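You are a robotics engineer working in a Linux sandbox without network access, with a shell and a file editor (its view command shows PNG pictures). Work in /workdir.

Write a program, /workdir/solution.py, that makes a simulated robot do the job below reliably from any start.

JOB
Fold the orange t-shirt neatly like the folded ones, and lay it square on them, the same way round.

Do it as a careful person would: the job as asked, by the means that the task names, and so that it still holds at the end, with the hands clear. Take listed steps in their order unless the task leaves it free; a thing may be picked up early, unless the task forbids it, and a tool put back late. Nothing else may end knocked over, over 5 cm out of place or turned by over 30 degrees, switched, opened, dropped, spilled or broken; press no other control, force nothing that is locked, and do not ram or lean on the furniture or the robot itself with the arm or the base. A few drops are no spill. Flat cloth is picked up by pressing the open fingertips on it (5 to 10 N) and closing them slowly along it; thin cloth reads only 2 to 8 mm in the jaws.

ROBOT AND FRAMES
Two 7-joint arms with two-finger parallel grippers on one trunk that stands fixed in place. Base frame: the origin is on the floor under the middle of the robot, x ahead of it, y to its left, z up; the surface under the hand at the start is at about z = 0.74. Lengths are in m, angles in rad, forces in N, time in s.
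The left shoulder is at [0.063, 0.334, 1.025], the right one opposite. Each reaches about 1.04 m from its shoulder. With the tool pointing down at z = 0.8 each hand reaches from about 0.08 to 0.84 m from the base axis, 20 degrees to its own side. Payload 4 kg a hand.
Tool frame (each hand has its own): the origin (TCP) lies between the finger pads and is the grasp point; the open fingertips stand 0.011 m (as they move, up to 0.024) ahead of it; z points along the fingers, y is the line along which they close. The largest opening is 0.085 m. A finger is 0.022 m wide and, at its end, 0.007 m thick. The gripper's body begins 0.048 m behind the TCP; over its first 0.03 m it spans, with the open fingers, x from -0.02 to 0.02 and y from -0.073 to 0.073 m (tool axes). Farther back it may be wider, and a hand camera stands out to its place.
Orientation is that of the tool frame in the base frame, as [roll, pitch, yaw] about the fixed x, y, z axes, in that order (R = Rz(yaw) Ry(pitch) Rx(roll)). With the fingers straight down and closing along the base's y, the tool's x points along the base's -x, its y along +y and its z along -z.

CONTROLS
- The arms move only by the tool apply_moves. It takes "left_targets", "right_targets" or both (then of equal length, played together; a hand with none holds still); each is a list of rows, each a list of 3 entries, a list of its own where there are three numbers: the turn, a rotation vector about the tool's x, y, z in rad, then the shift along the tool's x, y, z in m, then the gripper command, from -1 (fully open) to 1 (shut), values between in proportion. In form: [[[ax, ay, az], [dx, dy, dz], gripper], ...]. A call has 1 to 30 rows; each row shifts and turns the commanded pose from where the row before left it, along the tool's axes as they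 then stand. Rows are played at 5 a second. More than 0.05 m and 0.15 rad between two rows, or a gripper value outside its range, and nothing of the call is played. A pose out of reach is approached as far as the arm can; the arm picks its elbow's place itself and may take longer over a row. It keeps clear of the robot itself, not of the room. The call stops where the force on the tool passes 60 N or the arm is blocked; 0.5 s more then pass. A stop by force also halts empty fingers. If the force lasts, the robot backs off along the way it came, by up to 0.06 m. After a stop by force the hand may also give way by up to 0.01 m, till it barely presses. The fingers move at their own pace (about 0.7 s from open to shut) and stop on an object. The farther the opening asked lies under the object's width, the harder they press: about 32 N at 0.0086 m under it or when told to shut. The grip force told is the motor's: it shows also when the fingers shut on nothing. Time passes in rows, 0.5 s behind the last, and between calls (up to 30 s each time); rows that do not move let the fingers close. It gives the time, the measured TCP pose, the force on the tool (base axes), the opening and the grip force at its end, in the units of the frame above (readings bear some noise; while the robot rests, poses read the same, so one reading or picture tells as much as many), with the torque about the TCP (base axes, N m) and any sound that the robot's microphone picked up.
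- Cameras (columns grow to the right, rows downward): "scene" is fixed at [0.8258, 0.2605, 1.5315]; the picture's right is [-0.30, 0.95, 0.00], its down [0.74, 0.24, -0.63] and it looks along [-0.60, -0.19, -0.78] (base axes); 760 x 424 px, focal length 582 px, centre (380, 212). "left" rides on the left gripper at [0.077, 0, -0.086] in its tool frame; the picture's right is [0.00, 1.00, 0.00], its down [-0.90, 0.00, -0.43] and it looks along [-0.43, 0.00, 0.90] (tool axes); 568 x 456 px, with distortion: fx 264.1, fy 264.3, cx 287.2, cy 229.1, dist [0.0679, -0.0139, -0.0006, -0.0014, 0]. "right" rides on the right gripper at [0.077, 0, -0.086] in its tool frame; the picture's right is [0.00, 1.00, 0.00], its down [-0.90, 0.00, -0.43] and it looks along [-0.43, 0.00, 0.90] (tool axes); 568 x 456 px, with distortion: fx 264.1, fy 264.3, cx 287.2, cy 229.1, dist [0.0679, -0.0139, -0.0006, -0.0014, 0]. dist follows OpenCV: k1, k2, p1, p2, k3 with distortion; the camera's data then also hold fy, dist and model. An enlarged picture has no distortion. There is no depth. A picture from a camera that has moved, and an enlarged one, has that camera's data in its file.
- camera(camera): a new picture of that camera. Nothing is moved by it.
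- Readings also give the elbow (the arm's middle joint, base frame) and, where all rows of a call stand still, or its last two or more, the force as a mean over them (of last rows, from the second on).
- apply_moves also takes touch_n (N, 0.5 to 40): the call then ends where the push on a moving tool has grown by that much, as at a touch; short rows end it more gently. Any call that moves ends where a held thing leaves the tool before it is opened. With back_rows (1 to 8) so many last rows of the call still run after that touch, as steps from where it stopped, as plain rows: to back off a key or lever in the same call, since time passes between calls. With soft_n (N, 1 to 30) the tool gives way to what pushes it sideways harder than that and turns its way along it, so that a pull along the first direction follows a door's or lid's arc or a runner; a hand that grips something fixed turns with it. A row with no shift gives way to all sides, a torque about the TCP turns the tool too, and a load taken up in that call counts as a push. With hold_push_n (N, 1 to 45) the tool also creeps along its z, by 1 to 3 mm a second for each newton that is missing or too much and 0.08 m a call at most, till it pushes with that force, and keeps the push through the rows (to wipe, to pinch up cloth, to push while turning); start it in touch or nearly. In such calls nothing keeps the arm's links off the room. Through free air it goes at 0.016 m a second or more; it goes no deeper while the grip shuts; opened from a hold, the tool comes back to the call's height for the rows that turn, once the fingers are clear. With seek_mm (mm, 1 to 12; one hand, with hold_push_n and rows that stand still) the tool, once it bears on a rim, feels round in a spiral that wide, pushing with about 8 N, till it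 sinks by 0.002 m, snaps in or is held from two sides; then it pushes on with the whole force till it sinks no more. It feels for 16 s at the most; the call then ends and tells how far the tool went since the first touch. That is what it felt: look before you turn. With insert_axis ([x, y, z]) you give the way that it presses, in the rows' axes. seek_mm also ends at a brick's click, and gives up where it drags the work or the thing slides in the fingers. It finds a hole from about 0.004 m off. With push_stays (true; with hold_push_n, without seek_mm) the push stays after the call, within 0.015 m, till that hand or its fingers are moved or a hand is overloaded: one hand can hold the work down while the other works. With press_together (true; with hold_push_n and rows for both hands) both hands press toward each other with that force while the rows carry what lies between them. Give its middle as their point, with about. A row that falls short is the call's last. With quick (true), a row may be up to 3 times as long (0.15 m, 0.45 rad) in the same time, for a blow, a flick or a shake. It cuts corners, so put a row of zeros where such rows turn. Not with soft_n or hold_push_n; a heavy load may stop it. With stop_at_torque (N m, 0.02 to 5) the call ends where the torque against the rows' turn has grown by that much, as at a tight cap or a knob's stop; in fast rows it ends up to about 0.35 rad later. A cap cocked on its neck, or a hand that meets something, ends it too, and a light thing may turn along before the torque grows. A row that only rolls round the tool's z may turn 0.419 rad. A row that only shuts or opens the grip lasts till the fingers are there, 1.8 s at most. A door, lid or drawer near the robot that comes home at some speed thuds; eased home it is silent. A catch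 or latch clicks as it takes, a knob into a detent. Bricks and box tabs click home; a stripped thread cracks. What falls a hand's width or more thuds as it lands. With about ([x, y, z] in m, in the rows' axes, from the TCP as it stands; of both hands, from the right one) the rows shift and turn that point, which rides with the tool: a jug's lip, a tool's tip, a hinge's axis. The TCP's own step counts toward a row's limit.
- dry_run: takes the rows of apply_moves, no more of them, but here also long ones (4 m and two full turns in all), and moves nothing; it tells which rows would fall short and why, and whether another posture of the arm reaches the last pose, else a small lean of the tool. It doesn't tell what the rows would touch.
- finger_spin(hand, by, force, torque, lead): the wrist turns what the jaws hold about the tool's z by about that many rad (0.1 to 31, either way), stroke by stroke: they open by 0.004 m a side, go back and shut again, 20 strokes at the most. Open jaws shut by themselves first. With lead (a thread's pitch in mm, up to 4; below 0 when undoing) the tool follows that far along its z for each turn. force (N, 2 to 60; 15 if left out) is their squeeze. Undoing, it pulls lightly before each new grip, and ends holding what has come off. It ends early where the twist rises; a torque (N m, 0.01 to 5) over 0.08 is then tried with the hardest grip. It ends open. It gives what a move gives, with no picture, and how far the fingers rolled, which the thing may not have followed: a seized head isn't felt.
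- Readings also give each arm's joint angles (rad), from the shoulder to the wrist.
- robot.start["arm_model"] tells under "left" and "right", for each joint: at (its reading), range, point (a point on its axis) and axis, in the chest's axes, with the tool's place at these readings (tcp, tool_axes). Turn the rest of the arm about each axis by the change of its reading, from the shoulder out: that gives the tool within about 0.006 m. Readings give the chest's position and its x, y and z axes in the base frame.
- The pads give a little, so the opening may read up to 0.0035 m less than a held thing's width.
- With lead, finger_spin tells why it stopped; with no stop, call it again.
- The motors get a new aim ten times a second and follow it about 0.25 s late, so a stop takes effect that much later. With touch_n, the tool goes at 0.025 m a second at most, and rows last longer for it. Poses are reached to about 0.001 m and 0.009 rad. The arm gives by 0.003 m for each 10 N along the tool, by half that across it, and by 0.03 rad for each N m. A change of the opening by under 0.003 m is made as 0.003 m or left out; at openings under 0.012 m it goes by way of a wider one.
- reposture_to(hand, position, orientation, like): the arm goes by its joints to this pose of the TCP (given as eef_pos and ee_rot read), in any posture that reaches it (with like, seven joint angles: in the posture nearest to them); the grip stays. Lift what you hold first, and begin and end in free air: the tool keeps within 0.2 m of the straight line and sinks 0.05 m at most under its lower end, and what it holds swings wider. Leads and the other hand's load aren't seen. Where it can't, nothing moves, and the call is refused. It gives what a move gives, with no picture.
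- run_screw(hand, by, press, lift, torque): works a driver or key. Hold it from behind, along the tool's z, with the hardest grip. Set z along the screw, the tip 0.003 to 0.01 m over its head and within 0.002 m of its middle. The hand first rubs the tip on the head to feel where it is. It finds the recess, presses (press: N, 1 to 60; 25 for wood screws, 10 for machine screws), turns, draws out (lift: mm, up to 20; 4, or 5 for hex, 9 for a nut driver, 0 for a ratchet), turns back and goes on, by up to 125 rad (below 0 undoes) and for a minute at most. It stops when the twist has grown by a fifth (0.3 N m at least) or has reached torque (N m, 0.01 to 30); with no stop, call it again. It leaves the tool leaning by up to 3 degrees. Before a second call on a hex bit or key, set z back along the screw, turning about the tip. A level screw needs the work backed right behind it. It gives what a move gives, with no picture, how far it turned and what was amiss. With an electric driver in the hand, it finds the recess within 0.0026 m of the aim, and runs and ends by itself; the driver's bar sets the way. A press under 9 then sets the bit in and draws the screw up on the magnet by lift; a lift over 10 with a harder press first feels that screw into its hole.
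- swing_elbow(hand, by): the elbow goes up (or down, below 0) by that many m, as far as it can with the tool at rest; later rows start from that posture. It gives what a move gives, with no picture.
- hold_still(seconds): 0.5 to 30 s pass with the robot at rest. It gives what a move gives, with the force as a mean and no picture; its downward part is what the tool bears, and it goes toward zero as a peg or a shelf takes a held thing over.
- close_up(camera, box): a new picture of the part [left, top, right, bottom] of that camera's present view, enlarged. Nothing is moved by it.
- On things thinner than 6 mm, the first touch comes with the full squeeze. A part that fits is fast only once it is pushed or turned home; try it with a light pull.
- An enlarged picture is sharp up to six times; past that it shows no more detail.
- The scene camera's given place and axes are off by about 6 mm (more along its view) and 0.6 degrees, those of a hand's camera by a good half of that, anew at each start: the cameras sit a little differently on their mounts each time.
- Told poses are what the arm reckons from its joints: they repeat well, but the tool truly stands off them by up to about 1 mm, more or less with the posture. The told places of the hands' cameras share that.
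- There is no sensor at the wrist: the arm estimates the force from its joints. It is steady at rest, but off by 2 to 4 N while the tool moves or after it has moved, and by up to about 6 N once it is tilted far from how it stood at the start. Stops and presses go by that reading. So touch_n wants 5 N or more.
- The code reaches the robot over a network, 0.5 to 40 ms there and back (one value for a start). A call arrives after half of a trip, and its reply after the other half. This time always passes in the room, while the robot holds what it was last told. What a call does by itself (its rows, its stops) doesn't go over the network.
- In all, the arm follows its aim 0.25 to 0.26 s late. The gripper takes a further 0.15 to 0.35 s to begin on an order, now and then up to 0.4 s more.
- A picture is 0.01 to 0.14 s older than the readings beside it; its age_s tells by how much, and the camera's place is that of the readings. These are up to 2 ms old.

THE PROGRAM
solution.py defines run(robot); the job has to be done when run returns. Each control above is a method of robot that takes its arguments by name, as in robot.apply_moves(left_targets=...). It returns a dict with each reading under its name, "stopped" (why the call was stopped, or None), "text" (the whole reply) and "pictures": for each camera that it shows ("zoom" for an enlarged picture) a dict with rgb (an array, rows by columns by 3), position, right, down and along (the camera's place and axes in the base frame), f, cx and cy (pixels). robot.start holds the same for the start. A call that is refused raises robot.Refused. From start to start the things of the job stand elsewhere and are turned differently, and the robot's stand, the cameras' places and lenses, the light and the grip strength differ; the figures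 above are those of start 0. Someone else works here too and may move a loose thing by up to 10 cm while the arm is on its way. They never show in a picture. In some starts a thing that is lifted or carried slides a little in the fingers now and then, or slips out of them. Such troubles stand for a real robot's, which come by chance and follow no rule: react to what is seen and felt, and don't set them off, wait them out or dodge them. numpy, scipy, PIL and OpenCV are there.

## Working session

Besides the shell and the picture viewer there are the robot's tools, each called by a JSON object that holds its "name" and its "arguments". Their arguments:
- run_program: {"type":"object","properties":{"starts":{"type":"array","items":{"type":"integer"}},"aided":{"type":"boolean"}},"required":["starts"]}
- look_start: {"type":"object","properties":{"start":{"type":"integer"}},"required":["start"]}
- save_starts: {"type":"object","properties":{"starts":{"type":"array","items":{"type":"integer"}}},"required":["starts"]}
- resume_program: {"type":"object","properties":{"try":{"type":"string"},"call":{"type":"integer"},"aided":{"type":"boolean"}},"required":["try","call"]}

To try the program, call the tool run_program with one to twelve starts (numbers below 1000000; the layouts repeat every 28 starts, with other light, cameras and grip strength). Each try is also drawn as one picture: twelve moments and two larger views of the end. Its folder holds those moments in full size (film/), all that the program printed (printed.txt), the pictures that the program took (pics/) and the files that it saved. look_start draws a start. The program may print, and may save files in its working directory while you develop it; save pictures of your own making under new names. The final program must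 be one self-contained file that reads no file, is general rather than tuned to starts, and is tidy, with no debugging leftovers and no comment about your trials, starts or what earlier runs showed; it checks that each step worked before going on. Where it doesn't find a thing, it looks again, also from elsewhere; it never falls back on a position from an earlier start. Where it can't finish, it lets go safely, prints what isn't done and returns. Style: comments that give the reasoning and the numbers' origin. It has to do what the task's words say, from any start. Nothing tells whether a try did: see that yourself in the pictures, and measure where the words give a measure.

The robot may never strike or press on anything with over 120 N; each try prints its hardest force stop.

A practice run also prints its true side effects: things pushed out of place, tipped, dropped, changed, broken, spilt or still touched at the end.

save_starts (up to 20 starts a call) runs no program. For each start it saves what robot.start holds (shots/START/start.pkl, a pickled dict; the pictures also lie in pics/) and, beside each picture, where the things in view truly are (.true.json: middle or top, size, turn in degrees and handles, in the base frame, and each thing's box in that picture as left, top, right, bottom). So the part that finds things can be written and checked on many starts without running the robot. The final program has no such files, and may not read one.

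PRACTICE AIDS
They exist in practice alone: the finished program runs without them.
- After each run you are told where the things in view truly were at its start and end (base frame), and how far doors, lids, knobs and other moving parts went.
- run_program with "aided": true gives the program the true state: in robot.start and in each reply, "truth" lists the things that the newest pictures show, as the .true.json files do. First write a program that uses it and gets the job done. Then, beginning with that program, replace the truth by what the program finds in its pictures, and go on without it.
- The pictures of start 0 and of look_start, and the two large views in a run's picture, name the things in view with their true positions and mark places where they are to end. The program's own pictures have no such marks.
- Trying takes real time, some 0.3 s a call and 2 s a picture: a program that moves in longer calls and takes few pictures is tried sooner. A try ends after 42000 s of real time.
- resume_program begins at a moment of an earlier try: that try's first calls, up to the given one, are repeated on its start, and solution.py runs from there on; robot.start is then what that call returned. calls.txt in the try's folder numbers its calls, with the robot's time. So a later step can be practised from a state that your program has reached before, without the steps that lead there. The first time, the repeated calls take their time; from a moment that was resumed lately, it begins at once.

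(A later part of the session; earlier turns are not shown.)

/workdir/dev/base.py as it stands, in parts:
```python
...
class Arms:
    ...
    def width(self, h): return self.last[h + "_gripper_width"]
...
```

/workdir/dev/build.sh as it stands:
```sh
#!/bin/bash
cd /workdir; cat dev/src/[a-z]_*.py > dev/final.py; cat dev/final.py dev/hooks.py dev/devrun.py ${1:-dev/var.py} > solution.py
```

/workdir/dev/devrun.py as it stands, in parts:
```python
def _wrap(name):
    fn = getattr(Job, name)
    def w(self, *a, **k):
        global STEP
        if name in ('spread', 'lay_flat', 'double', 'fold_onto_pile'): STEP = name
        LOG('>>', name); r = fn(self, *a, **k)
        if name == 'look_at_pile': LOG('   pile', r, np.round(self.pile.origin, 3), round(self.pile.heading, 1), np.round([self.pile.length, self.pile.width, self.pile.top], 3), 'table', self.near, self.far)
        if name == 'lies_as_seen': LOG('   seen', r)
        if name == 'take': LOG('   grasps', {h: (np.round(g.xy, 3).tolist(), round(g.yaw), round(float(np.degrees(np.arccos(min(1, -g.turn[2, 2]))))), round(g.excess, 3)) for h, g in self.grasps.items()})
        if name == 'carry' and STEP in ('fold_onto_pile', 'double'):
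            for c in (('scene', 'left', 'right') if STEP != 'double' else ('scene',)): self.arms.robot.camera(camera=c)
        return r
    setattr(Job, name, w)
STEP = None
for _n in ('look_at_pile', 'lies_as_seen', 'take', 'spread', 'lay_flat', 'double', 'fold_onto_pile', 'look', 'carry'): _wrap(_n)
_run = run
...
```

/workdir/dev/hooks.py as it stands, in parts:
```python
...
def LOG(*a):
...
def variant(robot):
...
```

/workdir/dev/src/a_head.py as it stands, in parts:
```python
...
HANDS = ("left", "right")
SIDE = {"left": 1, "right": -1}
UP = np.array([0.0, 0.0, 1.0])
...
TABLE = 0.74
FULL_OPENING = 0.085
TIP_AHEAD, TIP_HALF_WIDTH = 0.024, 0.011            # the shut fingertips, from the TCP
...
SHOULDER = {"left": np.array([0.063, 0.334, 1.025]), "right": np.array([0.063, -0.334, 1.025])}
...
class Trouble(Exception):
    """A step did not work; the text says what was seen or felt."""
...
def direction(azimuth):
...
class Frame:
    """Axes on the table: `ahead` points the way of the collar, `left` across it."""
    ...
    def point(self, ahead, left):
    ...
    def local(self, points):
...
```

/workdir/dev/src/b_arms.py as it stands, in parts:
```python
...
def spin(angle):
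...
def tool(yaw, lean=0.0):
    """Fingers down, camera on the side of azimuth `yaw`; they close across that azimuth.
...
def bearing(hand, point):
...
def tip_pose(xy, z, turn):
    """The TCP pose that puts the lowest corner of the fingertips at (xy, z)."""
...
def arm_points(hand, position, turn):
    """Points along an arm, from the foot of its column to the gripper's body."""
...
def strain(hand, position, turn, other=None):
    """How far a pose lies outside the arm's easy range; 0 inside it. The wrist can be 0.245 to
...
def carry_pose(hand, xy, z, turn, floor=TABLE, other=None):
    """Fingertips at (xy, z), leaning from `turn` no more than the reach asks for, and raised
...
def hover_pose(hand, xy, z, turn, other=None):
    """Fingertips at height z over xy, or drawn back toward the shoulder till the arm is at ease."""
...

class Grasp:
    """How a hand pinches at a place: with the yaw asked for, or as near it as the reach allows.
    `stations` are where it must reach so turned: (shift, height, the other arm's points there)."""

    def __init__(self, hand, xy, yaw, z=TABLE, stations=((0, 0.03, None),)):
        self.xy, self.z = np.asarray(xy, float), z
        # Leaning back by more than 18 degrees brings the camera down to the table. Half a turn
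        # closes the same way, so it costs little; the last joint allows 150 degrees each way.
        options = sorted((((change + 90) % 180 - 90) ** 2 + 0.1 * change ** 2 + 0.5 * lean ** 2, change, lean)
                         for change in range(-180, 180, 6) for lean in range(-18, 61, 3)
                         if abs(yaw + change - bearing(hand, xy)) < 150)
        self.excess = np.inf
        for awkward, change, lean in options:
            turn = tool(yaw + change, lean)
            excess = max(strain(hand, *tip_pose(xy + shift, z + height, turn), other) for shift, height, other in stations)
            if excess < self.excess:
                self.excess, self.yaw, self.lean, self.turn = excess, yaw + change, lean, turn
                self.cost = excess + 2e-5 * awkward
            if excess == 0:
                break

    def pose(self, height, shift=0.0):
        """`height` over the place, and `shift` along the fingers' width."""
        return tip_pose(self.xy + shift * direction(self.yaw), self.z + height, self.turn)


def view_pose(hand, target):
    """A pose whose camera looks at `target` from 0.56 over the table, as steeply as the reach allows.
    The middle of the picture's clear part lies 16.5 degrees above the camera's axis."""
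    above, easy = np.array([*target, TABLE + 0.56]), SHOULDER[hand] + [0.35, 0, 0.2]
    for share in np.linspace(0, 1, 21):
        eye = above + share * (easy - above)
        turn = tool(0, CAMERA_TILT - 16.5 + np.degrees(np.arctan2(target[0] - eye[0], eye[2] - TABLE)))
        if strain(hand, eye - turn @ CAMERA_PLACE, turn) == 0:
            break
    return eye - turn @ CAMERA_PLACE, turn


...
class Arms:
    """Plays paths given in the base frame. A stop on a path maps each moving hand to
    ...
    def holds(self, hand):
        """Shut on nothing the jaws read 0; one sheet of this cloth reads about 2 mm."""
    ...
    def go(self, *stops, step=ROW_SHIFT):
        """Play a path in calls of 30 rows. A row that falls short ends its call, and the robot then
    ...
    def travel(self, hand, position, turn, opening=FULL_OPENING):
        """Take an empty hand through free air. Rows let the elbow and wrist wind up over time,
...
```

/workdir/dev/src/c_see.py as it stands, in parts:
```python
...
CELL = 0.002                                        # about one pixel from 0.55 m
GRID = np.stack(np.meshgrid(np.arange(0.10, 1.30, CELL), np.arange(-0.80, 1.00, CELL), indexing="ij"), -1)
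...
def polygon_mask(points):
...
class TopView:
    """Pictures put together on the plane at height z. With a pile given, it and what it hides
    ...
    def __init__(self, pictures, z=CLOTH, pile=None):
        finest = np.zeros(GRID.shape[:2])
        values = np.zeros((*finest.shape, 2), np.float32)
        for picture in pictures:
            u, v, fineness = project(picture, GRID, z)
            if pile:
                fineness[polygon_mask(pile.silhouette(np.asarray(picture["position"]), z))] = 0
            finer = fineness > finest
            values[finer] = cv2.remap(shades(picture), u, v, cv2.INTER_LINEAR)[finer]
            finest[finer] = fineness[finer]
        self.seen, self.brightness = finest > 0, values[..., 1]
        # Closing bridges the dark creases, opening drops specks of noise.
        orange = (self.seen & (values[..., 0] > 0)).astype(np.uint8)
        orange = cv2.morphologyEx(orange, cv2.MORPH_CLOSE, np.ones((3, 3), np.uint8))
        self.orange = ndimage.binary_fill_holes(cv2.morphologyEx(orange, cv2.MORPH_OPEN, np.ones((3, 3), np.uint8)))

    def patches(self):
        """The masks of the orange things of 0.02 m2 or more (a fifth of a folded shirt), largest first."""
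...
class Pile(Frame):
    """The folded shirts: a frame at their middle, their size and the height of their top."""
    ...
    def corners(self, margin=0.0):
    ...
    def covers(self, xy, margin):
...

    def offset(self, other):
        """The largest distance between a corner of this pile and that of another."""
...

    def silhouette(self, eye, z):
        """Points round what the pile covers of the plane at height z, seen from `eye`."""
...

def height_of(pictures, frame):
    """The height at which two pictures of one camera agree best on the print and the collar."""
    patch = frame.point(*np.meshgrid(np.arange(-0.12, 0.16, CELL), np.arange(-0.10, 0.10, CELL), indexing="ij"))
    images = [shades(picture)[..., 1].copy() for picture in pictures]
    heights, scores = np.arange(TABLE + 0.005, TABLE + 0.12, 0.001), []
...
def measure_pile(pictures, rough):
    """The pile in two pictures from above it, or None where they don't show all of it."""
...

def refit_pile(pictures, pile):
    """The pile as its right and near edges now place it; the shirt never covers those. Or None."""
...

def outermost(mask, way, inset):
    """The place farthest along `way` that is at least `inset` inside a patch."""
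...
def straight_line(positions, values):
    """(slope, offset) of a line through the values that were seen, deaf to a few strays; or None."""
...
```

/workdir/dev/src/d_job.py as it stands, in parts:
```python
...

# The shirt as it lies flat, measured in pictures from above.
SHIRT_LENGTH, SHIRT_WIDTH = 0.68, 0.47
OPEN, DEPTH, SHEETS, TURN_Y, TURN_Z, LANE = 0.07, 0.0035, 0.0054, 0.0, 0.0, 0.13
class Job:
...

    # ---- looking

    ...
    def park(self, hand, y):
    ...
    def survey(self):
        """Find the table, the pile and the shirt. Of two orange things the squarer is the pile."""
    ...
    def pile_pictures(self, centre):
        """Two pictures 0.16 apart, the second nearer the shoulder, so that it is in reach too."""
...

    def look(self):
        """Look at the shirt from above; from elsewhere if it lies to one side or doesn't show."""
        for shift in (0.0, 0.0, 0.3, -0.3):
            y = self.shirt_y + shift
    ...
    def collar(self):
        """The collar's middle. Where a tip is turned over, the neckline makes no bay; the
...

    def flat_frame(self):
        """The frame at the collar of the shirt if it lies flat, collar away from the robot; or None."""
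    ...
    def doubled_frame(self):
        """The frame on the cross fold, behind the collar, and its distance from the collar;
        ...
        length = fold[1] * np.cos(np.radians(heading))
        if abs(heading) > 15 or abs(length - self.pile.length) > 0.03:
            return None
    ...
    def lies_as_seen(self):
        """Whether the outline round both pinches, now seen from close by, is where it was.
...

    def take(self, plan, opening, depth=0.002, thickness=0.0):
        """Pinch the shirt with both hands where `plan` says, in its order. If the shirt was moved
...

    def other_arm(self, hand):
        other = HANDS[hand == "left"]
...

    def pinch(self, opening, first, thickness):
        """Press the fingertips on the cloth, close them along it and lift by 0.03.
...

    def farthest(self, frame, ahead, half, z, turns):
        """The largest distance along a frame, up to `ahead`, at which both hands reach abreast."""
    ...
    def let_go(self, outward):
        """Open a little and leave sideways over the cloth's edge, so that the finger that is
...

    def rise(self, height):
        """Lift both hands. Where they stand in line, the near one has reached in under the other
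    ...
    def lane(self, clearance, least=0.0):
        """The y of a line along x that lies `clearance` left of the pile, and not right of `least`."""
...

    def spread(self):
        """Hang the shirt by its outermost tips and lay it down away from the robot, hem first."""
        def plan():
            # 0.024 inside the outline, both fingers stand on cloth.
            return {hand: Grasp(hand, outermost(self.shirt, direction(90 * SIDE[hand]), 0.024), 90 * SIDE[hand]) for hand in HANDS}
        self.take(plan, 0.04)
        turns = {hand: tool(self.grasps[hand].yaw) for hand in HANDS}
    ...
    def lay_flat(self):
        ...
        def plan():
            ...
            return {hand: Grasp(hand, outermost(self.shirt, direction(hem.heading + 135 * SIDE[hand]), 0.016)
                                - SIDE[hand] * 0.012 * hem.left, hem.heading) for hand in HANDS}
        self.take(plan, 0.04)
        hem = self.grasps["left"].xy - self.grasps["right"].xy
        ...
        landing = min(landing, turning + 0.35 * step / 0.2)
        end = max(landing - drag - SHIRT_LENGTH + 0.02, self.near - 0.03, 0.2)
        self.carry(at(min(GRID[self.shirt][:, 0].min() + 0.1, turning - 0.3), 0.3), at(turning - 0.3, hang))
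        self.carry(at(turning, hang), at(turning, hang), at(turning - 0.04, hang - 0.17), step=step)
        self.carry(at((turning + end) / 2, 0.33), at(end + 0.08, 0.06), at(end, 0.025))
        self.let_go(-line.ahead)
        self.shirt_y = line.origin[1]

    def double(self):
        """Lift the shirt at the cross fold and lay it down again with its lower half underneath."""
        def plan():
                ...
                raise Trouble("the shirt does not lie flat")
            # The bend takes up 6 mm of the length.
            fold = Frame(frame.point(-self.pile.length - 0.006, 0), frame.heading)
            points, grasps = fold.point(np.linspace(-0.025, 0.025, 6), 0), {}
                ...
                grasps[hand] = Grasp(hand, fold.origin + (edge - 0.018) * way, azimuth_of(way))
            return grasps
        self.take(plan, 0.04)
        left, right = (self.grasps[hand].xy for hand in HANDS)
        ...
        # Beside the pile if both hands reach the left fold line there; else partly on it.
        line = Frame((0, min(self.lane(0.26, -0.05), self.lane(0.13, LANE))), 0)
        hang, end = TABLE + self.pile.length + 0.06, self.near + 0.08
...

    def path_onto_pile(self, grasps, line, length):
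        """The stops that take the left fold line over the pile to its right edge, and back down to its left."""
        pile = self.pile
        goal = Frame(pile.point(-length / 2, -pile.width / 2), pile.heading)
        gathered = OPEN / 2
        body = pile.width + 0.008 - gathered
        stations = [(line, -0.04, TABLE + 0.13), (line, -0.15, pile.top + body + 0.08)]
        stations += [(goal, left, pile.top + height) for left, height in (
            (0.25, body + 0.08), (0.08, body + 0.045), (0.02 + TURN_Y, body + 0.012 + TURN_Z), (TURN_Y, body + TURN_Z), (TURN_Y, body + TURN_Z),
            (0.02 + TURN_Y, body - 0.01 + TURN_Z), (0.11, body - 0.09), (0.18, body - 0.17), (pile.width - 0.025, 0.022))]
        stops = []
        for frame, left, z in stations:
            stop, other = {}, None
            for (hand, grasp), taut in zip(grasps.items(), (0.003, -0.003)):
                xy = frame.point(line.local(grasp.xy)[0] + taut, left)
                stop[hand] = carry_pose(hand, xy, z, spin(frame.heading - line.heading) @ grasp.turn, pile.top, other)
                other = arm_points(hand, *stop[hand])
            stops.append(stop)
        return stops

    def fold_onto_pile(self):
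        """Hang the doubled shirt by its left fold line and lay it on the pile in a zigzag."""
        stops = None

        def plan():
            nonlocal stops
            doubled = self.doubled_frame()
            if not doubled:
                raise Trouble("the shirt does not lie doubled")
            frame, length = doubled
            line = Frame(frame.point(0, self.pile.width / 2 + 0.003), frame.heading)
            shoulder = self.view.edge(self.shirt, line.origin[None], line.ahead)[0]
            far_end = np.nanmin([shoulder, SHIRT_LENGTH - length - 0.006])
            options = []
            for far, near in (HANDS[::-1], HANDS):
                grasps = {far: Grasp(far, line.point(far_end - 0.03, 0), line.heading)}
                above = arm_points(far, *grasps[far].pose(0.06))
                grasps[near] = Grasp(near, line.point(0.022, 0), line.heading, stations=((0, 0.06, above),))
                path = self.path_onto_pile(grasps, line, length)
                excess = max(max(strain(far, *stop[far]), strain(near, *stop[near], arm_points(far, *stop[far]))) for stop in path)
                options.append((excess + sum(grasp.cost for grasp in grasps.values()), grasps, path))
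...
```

View /workdir/v/p.jpg

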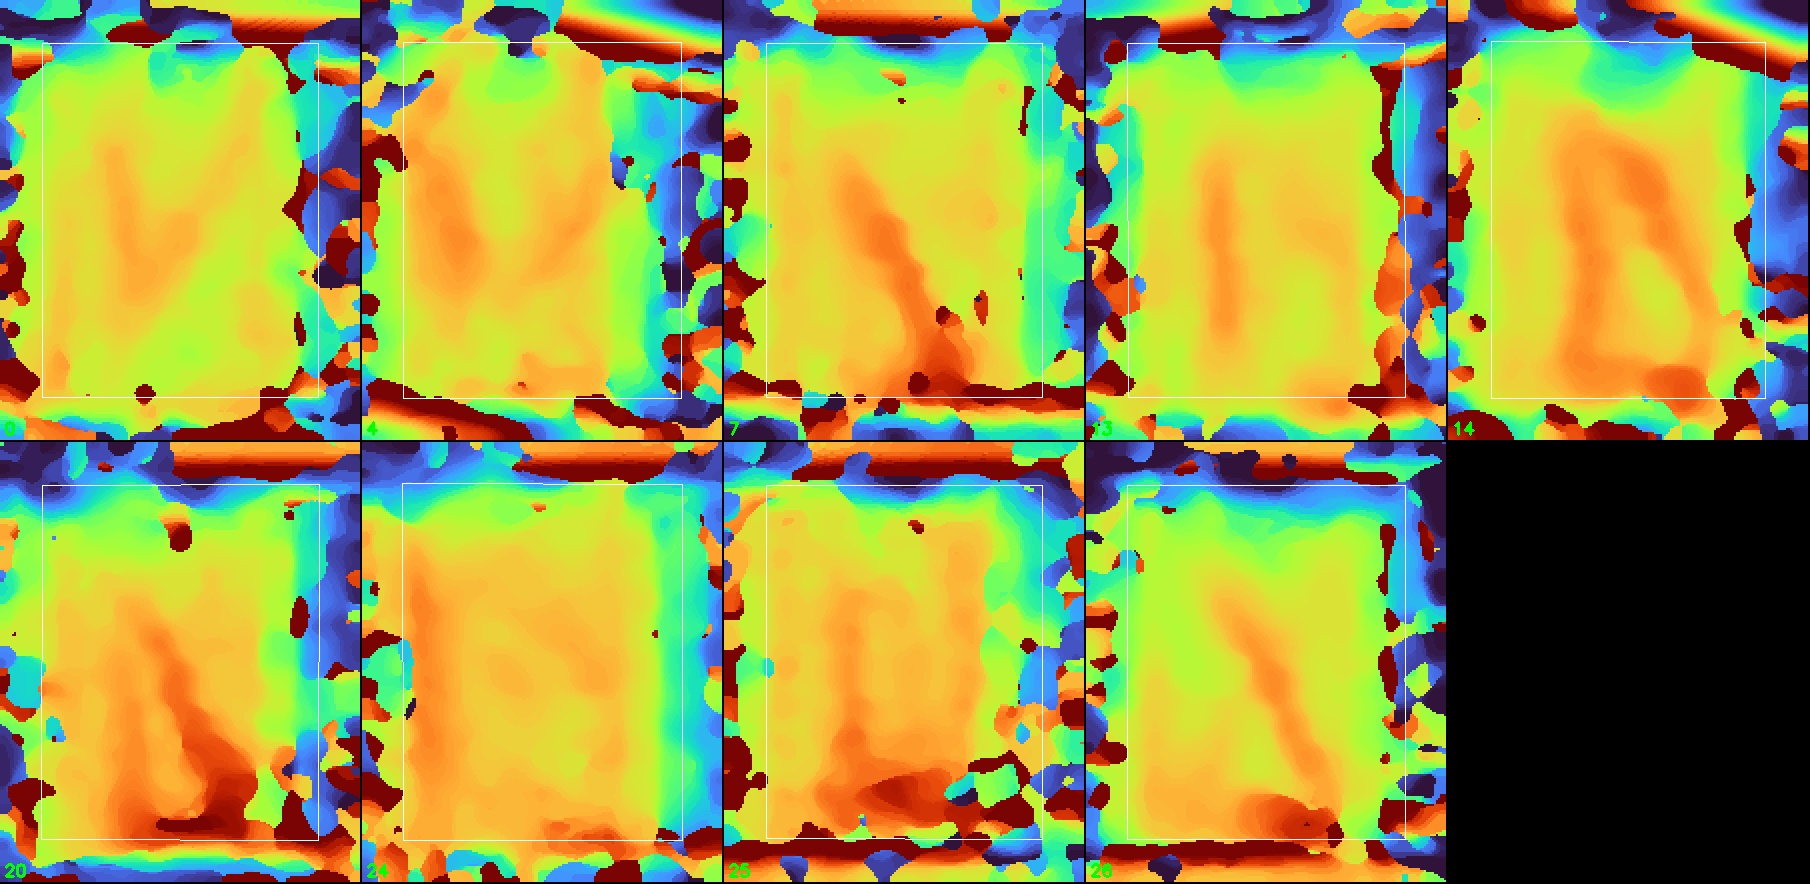

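```bash
cd /workdir/dev; python - <<'E'
def sub(f,a,b):
    s=open(f).read(); assert s.count(a)==1,(f,a,s.count(a)); open(f,'w').write(s.replace(a,b))
def between(f,a,b,new):
    s=open(f).read(); i=s.index(a); j=s.index(b,i) if b else len(s); open(f,'w').write(s[:i]+new+s[j:])
f='src/c_see.py'
between(f,'def refit_pile','def outermost','''def near_right_corner(pictures, pile):
    """The frame at that corner of the pile, along its right edge; or None. The shirt never covers it."""
    view, expected = TopView(pictures, pile.top), polygon_mask(pile.corners())
    mask = max(view.patches(), key=lambda mask: (mask & expected).sum(), default=view.orange)
    ahead = np.arange(-0.12, 0.10, 0.01)
    side = straight_line(ahead, -view.edge(mask, pile.point(ahead, 0), -pile.left))
    if not side:
        return None
    edge = Frame(pile.point(0, side[1]), pile.heading + np.degrees(np.arctan(side[0])))
    back = view.edge(mask, edge.point(0, np.arange(0.03, 0.12, 0.01)), -edge.ahead)
    return None if np.isnan(back).all() else Frame(edge.point(-np.nanmedian(back), 0), edge.heading)


''')
between(f,'    def offset(self','    def silhouette(','')
sub(f,'''def height_of(pictures, frame):
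    """The height at which two pictures of one camera agree best on the print and the collar."""
    patch = frame.point(*np.meshgrid(np.arange(-0.12, 0.16, CELL), np.arange(-0.10, 0.10, CELL), indexing="ij"))
''','''def height_of(pictures, frame, ahead=(-0.12, 0.16), left=(-0.10, 0.10)):
    """The height at which two pictures of one camera agree best on a part of the cloth."""
    patch = frame.point(*np.meshgrid(np.arange(*ahead, CELL), np.arange(*left, CELL), indexing="ij"))
''')

f='src/d_job.py'
between(f,'# The shirt as it lies flat','    # ---- looking','''# The shirt as it lies flat, measured in pictures from above; a sleeve's tip stands out from the body.
SHIRT_LENGTH, SHIRT_WIDTH, SLEEVE = 0.68, 0.47, 0.07
# A pinch takes the more sheets, the wider and deeper it is: (opening, depth, least reading of the jaws).
# Each sheet adds 0.0014 to the reading, and a pinch doubles what it takes, so the doubled shirt needs most.
LIGHT_PINCH, FULL_PINCH = (0.04, 0.002, 0.0008), (0.07, 0.0035, 0.0054)
V = dict(over=0.0, taut=0.003, cut=0.0, up=0.0)


class Job:
    def __init__(self, robot):
        self.arms = Arms(robot)
        self.pile = self.corner = None                  # the pile, and the corner by which it is followed
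        self.view = self.shirt = None                   # the last look and the shirt's mask in it
        self.near = self.far = None                     # x of the table's edges
        self.shirt_y = None                             # where to look for the shirt
        self.grasps, self.lifted = {}, False

''')
sub(f,'''            if pile:
                self.pile = pile
                return True
''','''            corner = pile and near_right_corner(pictures, pile)
            if corner:
                self.pile, self.corner = pile, corner
                return True
''')
sub(f,'''    def look(self):
        """Look at the shirt from above; from elsewhere if it lies to one side or doesn't show."""
''','''    def follow_pile(self):
        """Someone may have moved the pile. Its corner repeats within 3 mm and 1 degree."""
        for _ in range(2):
            pile, old = self.pile, self.corner
            new = near_right_corner(self.pile_pictures(pile.origin), pile)
            if not new or np.linalg.norm(new.origin - old.origin) < 0.008 and abs(new.heading - old.heading) < 2.5:
                return
            origin, heading = new.point(*old.local(pile.origin)), pile.heading + new.heading - old.heading
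            self.pile, self.corner = Pile(origin, heading, pile.length, pile.width, pile.top), new

    def look(self):
        """Look at the shirt from above; from elsewhere if it lies to one side or doesn't show."""
''')
sub(f,'''    def flat_frame(self):''','''    def lies_spread(self):
        """Whether the shirt is as wide as its body and covers half of what it covers when flat."""
        cloth = GRID[self.shirt]
        return np.ptp(cloth[:, 1]) > SHIRT_WIDTH and len(cloth) * CELL ** 2 > 0.5 * SHIRT_WIDTH * SHIRT_LENGTH

    def flat_frame(self):''')
sub(f,"abs(length - self.pile.length) > 0.03:","abs(length - self.pile.length) > 0.022:")
between(f,'    def take(self','    def other_arm','''    def take(self, plan, pinch):
        """Pinch the shirt with both hands where `plan` says, in its order. If the shirt was moved
        while they were on their way, look and plan anew."""
        self.grasps, confirmed = plan(), False
        for looks_left in (2, 1, 0):
            if max(grasp.excess for grasp in self.grasps.values()) > 0.02:
                raise Trouble("the shirt lies out of reach")
            if next(iter(self.grasps)) == "right":
                self.park("left", self.shirt_y)
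            for hand, grasp in self.grasps.items():
                hover = hover_pose(hand, grasp.xy, TABLE + 0.2, grasp.turn, self.other_arm(hand))
                self.arms.travel(hand, *hover, opening=pinch[0])
                self.arms.go({hand: grasp.pose(0.09)})
            if confirmed or not looks_left or self.lies_as_seen():
                break
            self.rise(0.1)
            self.look()
            earlier, self.grasps = self.grasps, plan()
            confirmed = all(np.linalg.norm(earlier[hand].xy - self.grasps[hand].xy) < 0.015 for hand in HANDS)
        self.pinch(*pinch)

''')
between(f,'    def pinch(self','    def farthest','''    def pinch(self, opening, depth, least):
        """Press the fingertips on the cloth, close them along it and lift by 0.03; a hand that has
        too little lets go and tries wider and deeper. The last rows down are short, to touch gently.
        A path that ends 2 to 4 mm under the table's top presses with 4 to 10 N, as the arm gives.
        Rows that only close would each wait for the fingers, so they also sway by half a mm."""
        hands = HANDS

        def at(height, width, shift=0.0):
            return {hand: (*self.grasps[hand].pose(height, shift), width) for hand in hands}
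        for tries_left in (2, 1, 0):
            rows = round(opening / 0.013)
            closing = [at(-depth, opening * max(0, 1 - row / rows), 0.0005 * (-1) ** row) for row in range(1, rows + 5)]
            self.arms.go(*(at(height, opening) for height in (0.05, 0.016, 0.008, 0.003, -depth)),
                         *closing, at(0.015, 0), at(0.03, 0))
            hands = [hand for hand in HANDS if self.arms.reading[hand + "_gripper_width"] < least]
            if not hands:
                return
            if tries_left:
                opening, depth = min(opening + 0.007, FULL_OPENING), depth + 0.0007
                self.arms.go(at(0.01, 0), *(at(height, opening) for height in (0.01, 0.03, 0.05, 0.05)))
        raise Trouble(f"the {hands[0]} hand cannot pinch the cloth")

    def carry(self, *stops, step=Arms.ROW_SHIFT):
        self.lifted = True
        self.arms.go(*stops, step=step)
        for hand in HANDS:
            if not self.arms.holds(hand):
                raise Trouble(f"the cloth slipped from the {hand} hand")

    def abreast(self, frame, half, z, turns):
        """The stop with the hands `half` to either side of a frame's origin, and clear of the pile.
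        `turns` holds their orientations for a frame that faces along x."""
        stop, other = {}, None
        for hand in HANDS:
            xy = frame.point(0, SIDE[hand] * half)
            height = max(z, self.pile.top + 0.02) if self.pile.covers(xy, 0.02) else z
            floor = self.pile.top if self.pile.covers(xy, 0.15) else TABLE
            stop[hand] = carry_pose(hand, xy, height, spin(frame.heading) @ turns[hand], floor, other)
            other = arm_points(hand, *stop[hand])
        return stop

''')
sub(f,'''    def rise(self, height):''','''    def put_down(self, lead):
        """After trouble. A shirt in the air is laid beside the pile, drawn out along `lead`, the way
        in which its held part belongs, so that it keeps its print up and its collar away."""
        tips = {hand: position + TIP_AHEAD * turn[:, 2] for hand, (position, turn, _) in self.arms.aim.items()}
        if self.lifted:
            middle, place = (tips["left"] + tips["right"]) / 2, np.array([self.near + 0.3, self.lane(0.31)])
            self.shirt_y = place[1]
            self.arms.go(*({hand: carry_pose(hand, (tips[hand] - middle)[:2] + place + along * lead, z, grasp.turn)
                            for hand, grasp in self.grasps.items()}
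                           for along, z in ((-0.15, max(middle[2], TABLE + 0.3)), (0.15, TABLE + 0.06))))
        if min(opening for _, _, opening in self.arms.aim.values()) < FULL_OPENING:
            self.let_go(lead)

    def rise(self, height):''')
sub(f,'''            return {hand: Grasp(hand, outermost(self.shirt, direction(90 * SIDE[hand]), 0.024), 90 * SIDE[hand]) for hand in HANDS}
        self.take(plan, 0.04)''','''            return {hand: Grasp(hand, outermost(self.in_reach(hand), direction(90 * SIDE[hand]), 0.024), 90 * SIDE[hand])
                    for hand in HANDS}
        self.take(plan, LIGHT_PINCH)''')
sub(f,'''    def spread(self):''','''    def in_reach(self, hand):
        """The part of the shirt that a hand reaches when it leans by 45 degrees at most."""
        return self.shirt & (np.linalg.norm(GRID - SHOULDER[hand][:2], axis=-1) < 0.94)

    def spread(self):''')
sub(f,'''hem.heading) for hand in HANDS}
        self.take(plan, 0.04)''','''hem.heading) for hand in HANDS}
        self.take(plan, LIGHT_PINCH)''')
between(f,"        end = max(landing - drag","        self.let_go(-line.ahead)",'''        self.carry(at(min(GRID[self.shirt][:, 0].min() + 0.1, turning - 0.3), 0.3), at(turning - 0.3, hang))
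        self.carry(at(turning, hang), at(turning, hang), at(turning - 0.04, hang - 0.17), step=step)
        # At these distances from the collar the hanging part is taut enough to leave no pleat.
        # The hands stay 0.22 from the robot's middle; what is slack then falls over the table's edge.
        self.carry(*(at(max(landing - back, 0.22), height)
                     for back, height in ((0.46, 0.33), (drag + 0.57, 0.2), (drag + 0.66, 0.025))))
''')
sub(f,'''            # The bend takes up 6 mm of the length.
            fold = Frame(frame.point(-self.pile.length - 0.006, 0), frame.heading)''','''            fold = Frame(frame.point(-self.pile.length - V["cut"], 0), frame.heading)''')
sub(f,'''            return grasps
        self.take(plan, 0.04)''','''            return grasps
        self.take(plan, LIGHT_PINCH)''')
sub(f,"self.lane(0.13, LANE)","self.lane(0.13, 0.13)")
between(f,'    def path_onto_pile',None,'''    def path_onto_pile(self, grasps, line, length):
        """Three legs that take the left fold line over the pile, down to its right edge and back to
        its left. Cloth that touches stays where it is while the hands go sideways as fast as they
        sink; so the shirt comes in hanging free, and both later legs run at 45 degrees."""
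        pile = self.pile
        goal = Frame(pile.point(-length / 2, -pile.width / 2), pile.heading)
        # From the fingertips to the right fold: the pile's width, less the part gathered in the jaws.
        body = pile.width - 0.003 + V["up"]
        sleeve = (SHIRT_WIDTH - pile.width) / 2 + SLEEVE
        clear, over = pile.top + body + sleeve + 0.01, V["over"]
        legs = ([(line, -0.04, TABLE + 0.13), (line, -0.15, clear - 0.1), (goal, 0.3, clear), (goal, sleeve + 0.03 - over, clear),
                 (goal, sleeve + 0.01 - over, clear), (goal, sleeve - over, clear)],
                [(goal, left - over, pile.top + body + up) for left, up in ((sleeve - 0.01, sleeve - 0.01), (0.08, 0.08), (0.01, 0.01), (0, -0.02))],
                [(goal, left, pile.top + height) for left, height in (
                    (0.02, body - 0.035), (0.11, body - 0.115), (0.18, body - 0.195), (pile.width - 0.025, 0.022))])

        def stop_at(frame, left, z):
            stop, other = {}, None
            for (hand, grasp), taut in zip(grasps.items(), (V["taut"], -V["taut"])):
                xy = frame.point(line.local(grasp.xy)[0] + taut, left)
                stop[hand] = carry_pose(hand, xy, z, spin(frame.heading - line.heading) @ grasp.turn, pile.top, other)
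                other = arm_points(hand, *stop[hand])
            return stop
        return [[stop_at(*station) for station in leg] for leg in legs]

    def fold_onto_pile(self):
        """Hang the doubled shirt by its left fold line and lay it on the pile in a zigzag.
        The hands stand in line; of the two ways to do so, the easier one is taken."""
        legs = None

        def plan():
            nonlocal legs
            doubled = self.doubled_frame()
            if not doubled:
                raise Trouble("the shirt does not lie doubled")
            frame, length = doubled
            line = Frame(frame.point(0, self.pile.width / 2 + 0.003), frame.heading)
            # The far pinch must take the lower half too, which ends at the hem.
            shoulder = self.view.edge(self.shirt, line.origin[None], line.ahead)[0]
            far_end = np.nanmin([shoulder, SHIRT_LENGTH - length - 0.006])
            options = []
            for far, near in (HANDS[::-1], HANDS):
                grasps = {far: Grasp(far, line.point(far_end - 0.03, 0), line.heading)}
                above = arm_points(far, *grasps[far].pose(0.06))
                grasps[near] = Grasp(near, line.point(0.022, 0), line.heading, other=above)
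                path = self.path_onto_pile(grasps, line, length)
                excess = max(max(strain(far, *stop[far]), strain(near, *stop[near], arm_points(far, *stop[far])))
                             for leg in path for stop in leg)
                options.append((excess + sum(grasp.cost for grasp in grasps.values()), grasps, path))
                LOG('   option', far, round(excess, 3), [(round(g.excess, 3), round(g.yaw), g.lean) for g in grasps.values()], round(length, 3), round(frame.heading, 1), round(shoulder, 3))
            _, grasps, legs = min(options, key=lambda option: option[0])
            return grasps
        self.take(plan, FULL_PINCH)
        self.carry(*legs[0])
        for leg in legs[1:]:
            self.carry(*leg, step=0.03)
        self.let_go(self.pile.left)

    # ---- the order of the steps, with their checks

    def check_packet(self):
        """Seen from above, shirt and pile must make one rectangle of the pile's size, with a collar at
        its far end; and 0.025 inside the pile's edges the cloth must now be a shirt's thickness higher."""
        pile, pictures = self.pile, self.pile_pictures(self.pile.origin)
        packet = measure_pile(pictures, pile)
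        if not packet or np.abs(np.subtract(pile.local(packet.corners()), pile.local(pile.corners()))).max() > 0.025:
            raise Trouble("the shirt lies on the pile, but stands out over its edges")
        inner = pile.width / 2 - 0.025
        if min(height_of(pictures, pile, (-0.14, 0.1), left) for left in ((-inner, 0.024 - inner), (inner - 0.024, inner))) < pile.top + 0.01:
            raise Trouble("the shirt lies on the pile, but does not cover it")

    def do(self):
        """Before each step, look whether the last one left the shirt as this one needs it. If not, or
        if the shirt was dropped, the round begins anew with spreading; four rounds are allowed for."""
        steps = ((self.spread, lambda: True, direction(0)), (self.lay_flat, self.lies_spread, direction(180)),
                 (self.double, self.flat_frame, direction(180)), (self.fold_onto_pile, self.doubled_frame, direction(90)))
        self.survey()
        done, failed = 0, None
        for count in range(4 * len(steps)):
            if count:
                self.follow_pile()
            self.look()
            if not steps[done][1]():
                print(f"The shirt is not ready for {steps[done][0].__name__}; beginning anew.")
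                done = 0
            step, _, lead = steps[done]
            self.lifted = False
            try:
                step()
                done, failed = done + 1, None
            except Trouble as trouble:
                print(f"In {step.__name__}: {trouble}.")
                self.put_down(lead)
                # A shirt that wasn't lifted lies as it did, and the step gets a second try.
                done, failed = 0 if self.lifted or failed == step else done, step
            if done == len(steps):
                return self.check_packet()
        raise Trouble("the shirt is not folded and not on the pile")

    def give_up(self):
        """Open both hands where they are, and lift them clear if they are low."""
        try:
            for height in (0.0, 0.0, 0.0, 0.1):
                self.arms.go({hand: (position + UP * height * (position[2] < TABLE + 0.2), turn, FULL_OPENING)
                              for hand, (position, turn, _) in self.arms.aim.items()})
        except (Trouble, self.arms.robot.Refused) as trouble:
            print(f"The hands could not be lifted clear: {trouble}.")


def run(robot):
    job = Job(robot)
    try:
        job.do()
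        print("The shirt lies folded on the pile.")
    except (Trouble, robot.Refused) as trouble:
        print(f"Not done: {trouble}.")
        job.give_up()
''')
f='src/b_arms.py'
between(f,'class Grasp:','def view_pose','''class Grasp:
    """How a hand pinches at a place on the table: with the yaw asked for, or as near it as the reach
    and `other`, the other arm's points, allow."""

    def __init__(self, hand, xy, yaw, other=None):
        self.xy = np.asarray(xy, float)
        # Leaning back by more than 18 degrees brings the camera down to the table. Half a turn
        # closes the same way, so it costs little; the last joint allows 150 degrees each way.
        options = sorted((((change + 90) % 180 - 90) ** 2 + 0.1 * change ** 2 + 0.5 * lean ** 2, change, lean)
                         for change in range(-180, 180, 6) for lean in range(-18, 61, 3)
                         if abs(yaw + change - bearing(hand, xy)) < 150)
        self.excess = np.inf
        for awkward, change, lean in options:
            turn = tool(yaw + change, lean)
            excess = strain(hand, *tip_pose(xy, TABLE + (0.03 if other is None else 0.06), turn), other)
            if excess < self.excess:
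                self.excess, self.yaw, self.lean, self.turn = excess, yaw + change, lean, turn
                self.cost = excess + 2e-5 * awkward     # 30 degrees of yaw weigh as 0.02 of strain
            if excess == 0:
                break

    def pose(self, height, shift=0.0):
        """`height` over the place, and `shift` along the fingers' width."""
        return tip_pose(self.xy + shift * direction(self.yaw), TABLE + height, self.turn)


''')
E
cat > var.py <<'E'
def setup(robot):
    v = variant(robot)
    if v in (0, 7, 25, 4): V['over'] = 0.02
    if v in (13, 25, 20, 19): V['taut'] = 0.008
    LOG('variant', v, V['over'], V['taut'])
E
sed -i "s/'look_at_pile', 'lies_as_seen'/'look_at_pile', 'follow_pile', 'check_packet', 'put_down', 'lies_as_seen'/; s/if name == 'look_at_pile': LOG/if name in ('look_at_pile', 'follow_pile'): LOG/" devrun.py
sed -i "s/    setattr(Job, name, w)/    w.__name__ = name; setattr(Job, name, w)/" devrun.py
./build.sh; (python mock2.py 0 26 14 20 15 11 19 2>&1 | cut -c1-200; grep option /tmp/mock/log.txt)
```

```text
Not done: the shirt lies on the pile, but does not cover it.
start 0 time 172 calls 130 releases 4 gap (np.float64(0.114), 103) cpu 12
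Not done: the shirt lies on the pile, but does not cover it.
start 26 time 176 calls 130 releases 4 gap (np.float64(0.133), 108) cpu 12
Not done: the shirt lies on the pile, but does not cover it.
start 14 time 181 calls 132 releases 4 gap (np.float64(0.139), 109) cpu 11
Not done: the shirt lies on the pile, but does not cover it.
start 20 time 182 calls 132 releases 4 gap (np.float64(0.119), 114) cpu 10
Not done: the shirt lies on the pile, but does not cover it.
start 15 time 176 calls 131 releases 4 gap (np.float64(0.139), 62) cpu 13
  SHORT call 121 phase 4 right 0.02 5 [ 0.467 -0.157  0.941] [-0.32  0.88 -1.48  2.53  2.11  1.41 -2.18]
Not done: the shirt lies on the pile, but does not cover it.
start 11 time 175 calls 131 releases 4 gap (np.float64(0.15), 104) cpu 11
Not done: the shirt lies on the pile, but does not cover it.
start 19 time 175 calls 130 releases 4 gap (np.float64(0.148), 103) cpu 10
   option right 0.021 [(0.0, 18, 45), (0.0, -54, 60)] 0.355 0.0 0.324
   option left 0.0 [(0.0, 0, 0), (0.0, 54, 42)] 0.355 0.0 0.324
```

```bash
cd /workdir/dev; for s in $(seq 0 27); do python mock2.py $s 2>&1 | grep -v "^Not done" | cut -c1-150 | tr '\n' ' '; grep option /tmp/mock/log.txt | cut -c10-70 | tr '\n' ' '; echo; done
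```

```text
start 0 time 172 calls 130 releases 4 gap (np.float64(0.114), 103) cpu 12  right 0.0 [(0.0, 6, 27), (0.0, -30, 9)] 0.355 0.0 0.324  left 0.0 [(0.0, 0, 0), (0.0, 24, 33)] 0.355 0.0 0.324 
  SHORT call 37 phase 1 left 0.004 5 [0.862 0.405 0.849] [-0.09  1.38  0.44  0.03 -0.44  1.47 -1.47] start 1 time 176 calls 131 releases 4 gap (np.float64(0.135), 105) cpu 12  right 0.1 [(0.0, 6, 18), (0.0, 48, 45)] 0.355 0.0 0.324  left 0.0 [(0.0, 0, 0), (0.0, 0, -9)] 0.355 0.0 0.324 
start 2 time 173 calls 130 releases 4 gap (np.float64(0.145), 104) cpu 12  right 0.0 [(0.0, 6, 33), (0.0, 0, 18)] 0.355 0.0 0.324  left 0.0 [(0.0, 0, 0), (0.0, 24, 30)] 0.355 0.0 0.324 
start 3 time 171 calls 130 releases 4 gap (np.float64(0.127), 120) cpu 11  right 0.0 [(0.0, 6, 24), (0.0, 0, 9)] 0.355 0.0 0.324  left 0.0 [(0.0, 0, 0), (0.0, 24, 30)] 0.355 0.0 0.324 
  SHORT call 37 phase 1 left 0.003 5 [0.862 0.386 0.848] [-0.06  1.38  0.42  0.03 -0.42  1.48 -1.49] start 4 time 178 calls 131 releases 4 gap (np.float64(0.144), 109) cpu 12  right 0.014 [(0.0, 6, 15), (0.0, 0, 0)] 0.355 0.0 0.324  left 0.0 [(0.0, 0, 0), (0.0, 0, -6)] 0.355 0.0 0.324 
  SHORT call 37 phase 1 left 0.005 5 [0.909 0.375 0.847] [-0.05  1.4   0.42  0.03 -0.42  1.31 -1.51] start 5 time 177 calls 131 releases 4 gap (np.float64(0.128), 108) cpu 13  right 0.0 [(0.0, 0, 21), (0.0, 0, 9)] 0.355 0.0 0.324  left 0.0 [(0.0, 0, 0), (0.0, -18, -3)] 0.355 0.0 0.324 
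start 6 time 172 calls 130 releases 4 gap (np.float64(0.12), 102) cpu 13  right 0.0 [(0.0, 6, 33), (0.0, -126, 48)] 0.355 0.0 0.324  left 0.0 [(0.0, 0, 0), (0.0, 30, 36)] 0.355 0.0 0.324 
  SHORT call 37 phase 1 right 0.004 5 [ 0.955 -0.169  0.846] [ 0.18  1.45  0.25  0.03 -0.26  1.06 -1.74] start 7 time 174 calls 130 releases 4 gap (np.float64(0.14), 112) cpu 11  right 0.0 [(0.0, 6, 24), (0.0, 0, 12)] 0.355 0.0 0.324  left 0.005 [(0.0, 0, 0), (0.0, 18, 21)] 0.355 0.0 0.324 
start 8 time 171 calls 130 releases 4 gap (np.float64(0.138), 102) cpu 12  right 0.0 [(0.0, 12, 39), (0.0, -48, 21)] 0.355 0.0 0.324  left 0.0 [(0.0, 0, 0), (0.0, 24, 42)] 0.355 0.0 0.324 
  SHORT call 115 phase 3 right 0.163 16 [ 0.306 -0.295  0.855] [ 2.03 -2.2  -0.31  2.53  0.77  2.04 -0.45] start 9 time 176 calls 130 releases 4 gap (np.float64(0.118), 103) cpu 14  right 0.0 [(0.0, 6, 27), (0.0, -30, 9)] 0.355 0.0 0.324  left 0.0 [(0.0, 0, 0), (0.0, 24, 33)] 0.355 0.0 0.324 
start 10 time 174 calls 130 releases 4 gap (np.float64(0.126), 120) cpu 13  right 0.0 [(0.0, 6, 18), (0.0, 0, 9)] 0.355 0.0 0.324  left 0.04 [(0.0, 0, 0), (0.0, 12, 21)] 0.355 0.0 0.324 
  SHORT call 121 phase 4 right 0.018 5 [ 0.472 -0.157  0.941] [-0.33  0.88 -1.47  2.53  2.14  1.4  -2.18] start 11 time 175 calls 131 releases 4 gap (np.float64(0.15), 104) cpu 12  right 0.0 [(0.0, 24, 54), (0.0, -12, 24)] 0.355 0.0 0.324  left 0.0 [(0.0, 0, 0), (0.0, 24, 57)] 0.355 0.0 0.324 
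  SHORT call 37 phase 1 right 0.003 5 [ 0.861 -0.184  0.849] [ 0.18  1.39  0.23  0.03 -0.23  1.43 -1.74] start 12 time 181 calls 132 releases 4 gap (np.float64(0.142), 122) cpu 12  right 0.0 [(0.0, 0, 6), (0.0, 0, 0)] 0.355 0.0 0.324  left 0.003 [(0.0, 0, 0), (0.0, 0, 0)] 0.355 0.0 0.324 
start 13 time 173 calls 130 releases 4 gap (np.float64(0.133), 120) cpu 10  right 0.0 [(0.0, 6, 30), (0.0, -6, 15)] 0.355 0.0 0.324  left 0.02 [(0.0, 0, 0), (0.0, 18, 33)] 0.355 0.0 0.324 
  SHORT call 113 phase 3 left 0.004 10 [ 0.422 -0.618  1.027] [ 1.32  1.34  0.53  0.59 -3.05  0.33  0.97] start 14 time 181 calls 132 releases 4 gap (np.float64(0.134), 109) cpu 10  right 0.02 [(0.0, 0, 9), (0.0, 0, 0)] 0.355 0.0 0.324  left 0.036 [(0.0, 0, 0), (0.0, 0, 0)] 0.355 0.0 0.324 
start 15 time 176 calls 131 releases 4 gap (np.float64(0.139), 62) cpu 12  right 0.0 [(np.float64(0.04), 54, 60), (0.0, 0, 0)] 0.355 0.  left 0.0 [(0.0, 0, 0), (0.0, 54, 54)] 0.355 0.0 0.324 
  SHORT call 37 phase 1 left 0.004 5 [0.909 0.31  0.847] [ 0.03  1.4   0.36  0.03 -0.36  1.31 -1.59] start 16 time 178 calls 131 releases 4 gap (np.float64(0.153), 121) cpu 11  right 0.0 [(0.0, 0, 9), (0.0, 0, 0)] 0.355 0.0 0.324  left 0.024 [(0.0, 0, 0), (0.0, 0, 0)] 0.355 0.0 0.324 
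  SHORT call 37 phase 1 left 0.004 5 [0.862 0.392 0.848] [-0.07  1.38  0.44  0.03 -0.44  1.48 -1.48]   SHORT call 37 phase 1 right 0.003 5 [ 0.861 -0.127  0.849] [ 0.25  1.39  0.2   0.03 -0.2   1.39 -1.81] start 17 time 177 calls 131 releases 4 gap (np.float64(0.143), 105) cpu 11  right 0.0 [(0.0, 6, 15), (0.0, 0, 0)] 0.355 0.0 0.324  left 0.0 [(0.0, 0, 0), (0.0, 0, -6)] 0.355 0.0 0.324 
  SHORT call 37 phase 1 left 0.004 5 [0.909 0.31  0.847] [ 0.03  1.4   0.36  0.03 -0.36  1.31 -1.59] start 18 time 175 calls 130 releases 4 gap (np.float64(0.119), 116) cpu 10  right 0.0 [(0.0, 0, 3), (0.0, 0, 0)] 0.355 0.0 0.324  left 0.068 [(0.0, 0, 0), (0.0, 0, 0)] 0.355 0.0 0.324 
start 19 time 175 calls 130 releases 4 gap (np.float64(0.148), 103) cpu 10  right 0.021 [(0.0, 18, 45), (0.0, -54, 60)] 0.355 0.0 0.324  left 0.0 [(0.0, 0, 0), (0.0, 54, 42)] 0.355 0.0 0.324 
start 20 time 182 calls 132 releases 4 gap (np.float64(0.12), 114) cpu 9  right 0.03 [(0.0, 0, 0), (0.0, 0, 0)] 0.355 0.0 0.324  left 0.046 [(0.0, 0, 0), (0.0, 0, 0)] 0.355 0.0 0.324 
start 21 time 183 calls 132 releases 4 gap (np.float64(0.14), 114) cpu 11  right 0.011 [(0.0, 0, 0), (0.0, 0, 0)] 0.355 0.0 0.324  left 0.039 [(0.0, 0, 0), (0.0, 0, 0)] 0.355 0.0 0.324 
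start 22 time 182 calls 132 releases 4 gap (np.float64(0.139), 114) cpu 9  right 0.015 [(0.0, 0, 0), (0.0, 0, 0)] 0.355 0.0 0.324  left 0.016 [(0.0, 0, 0), (0.0, 0, 0)] 0.355 0.0 0.324 
  SHORT call 37 phase 1 left 0.004 5 [0.907 0.377 0.847] [-0.05  1.4   0.41  0.03 -0.41  1.31 -1.51] start 23 time 174 calls 130 releases 4 gap (np.float64(0.078), 103) cpu 10  right 0.0 [(0.0, 0, 21), (0.0, 0, 9)] 0.355 0.0 0.324  left 0.0 [(0.0, 0, 0), (0.0, -12, -3)] 0.355 0.0 0.324 
  SHORT call 37 phase 1 left 0.004 5 [0.862 0.407 0.849] [-0.09  1.38  0.45  0.03 -0.45  1.47 -1.47] start 24 time 174 calls 131 releases 4 gap (np.float64(0.138), 105) cpu 11  right 0.097 [(0.0, 6, 18), (0.0, 48, 48)] 0.355 0.0 0.324  left 0.0 [(0.0, 0, 0), (0.0, 0, -9)] 0.355 0.0 0.324 
  SHORT call 37 phase 1 left 0.005 5 [0.955 0.429 0.846] [-0.11  1.44  0.41  0.03 -0.42  1.1  -1.45] start 25 time 170 calls 130 releases 4 gap (np.float64(0.134), 102) cpu 9  right 0.0 [(0.0, 6, 39), (0.0, -54, 24)] 0.355 0.0 0.324  left 0.0 [(0.0, 0, 0), (0.0, 24, 39)] 0.355 0.0 0.324 
start 26 time 176 calls 130 releases 4 gap (np.float64(0.133), 108) cpu 11  right 0.001 [(0.0, 0, 12), (0.0, 0, 9)] 0.355 0.0 0.324  left 0.087 [(0.0, 0, 0), (0.0, 0, 9)] 0.355 0.0 0.324 
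start 27 time 173 calls 131 releases 4 gap (np.float64(0.12), 103) cpu 10  right 0.0 [(0.0, 6, 33), (0.0, -126, 48)] 0.355 0.0 0.324  left 0.0 [(0.0, 0, 0), (0.0, 30, 36)] 0.355 0.0 0.324 
```

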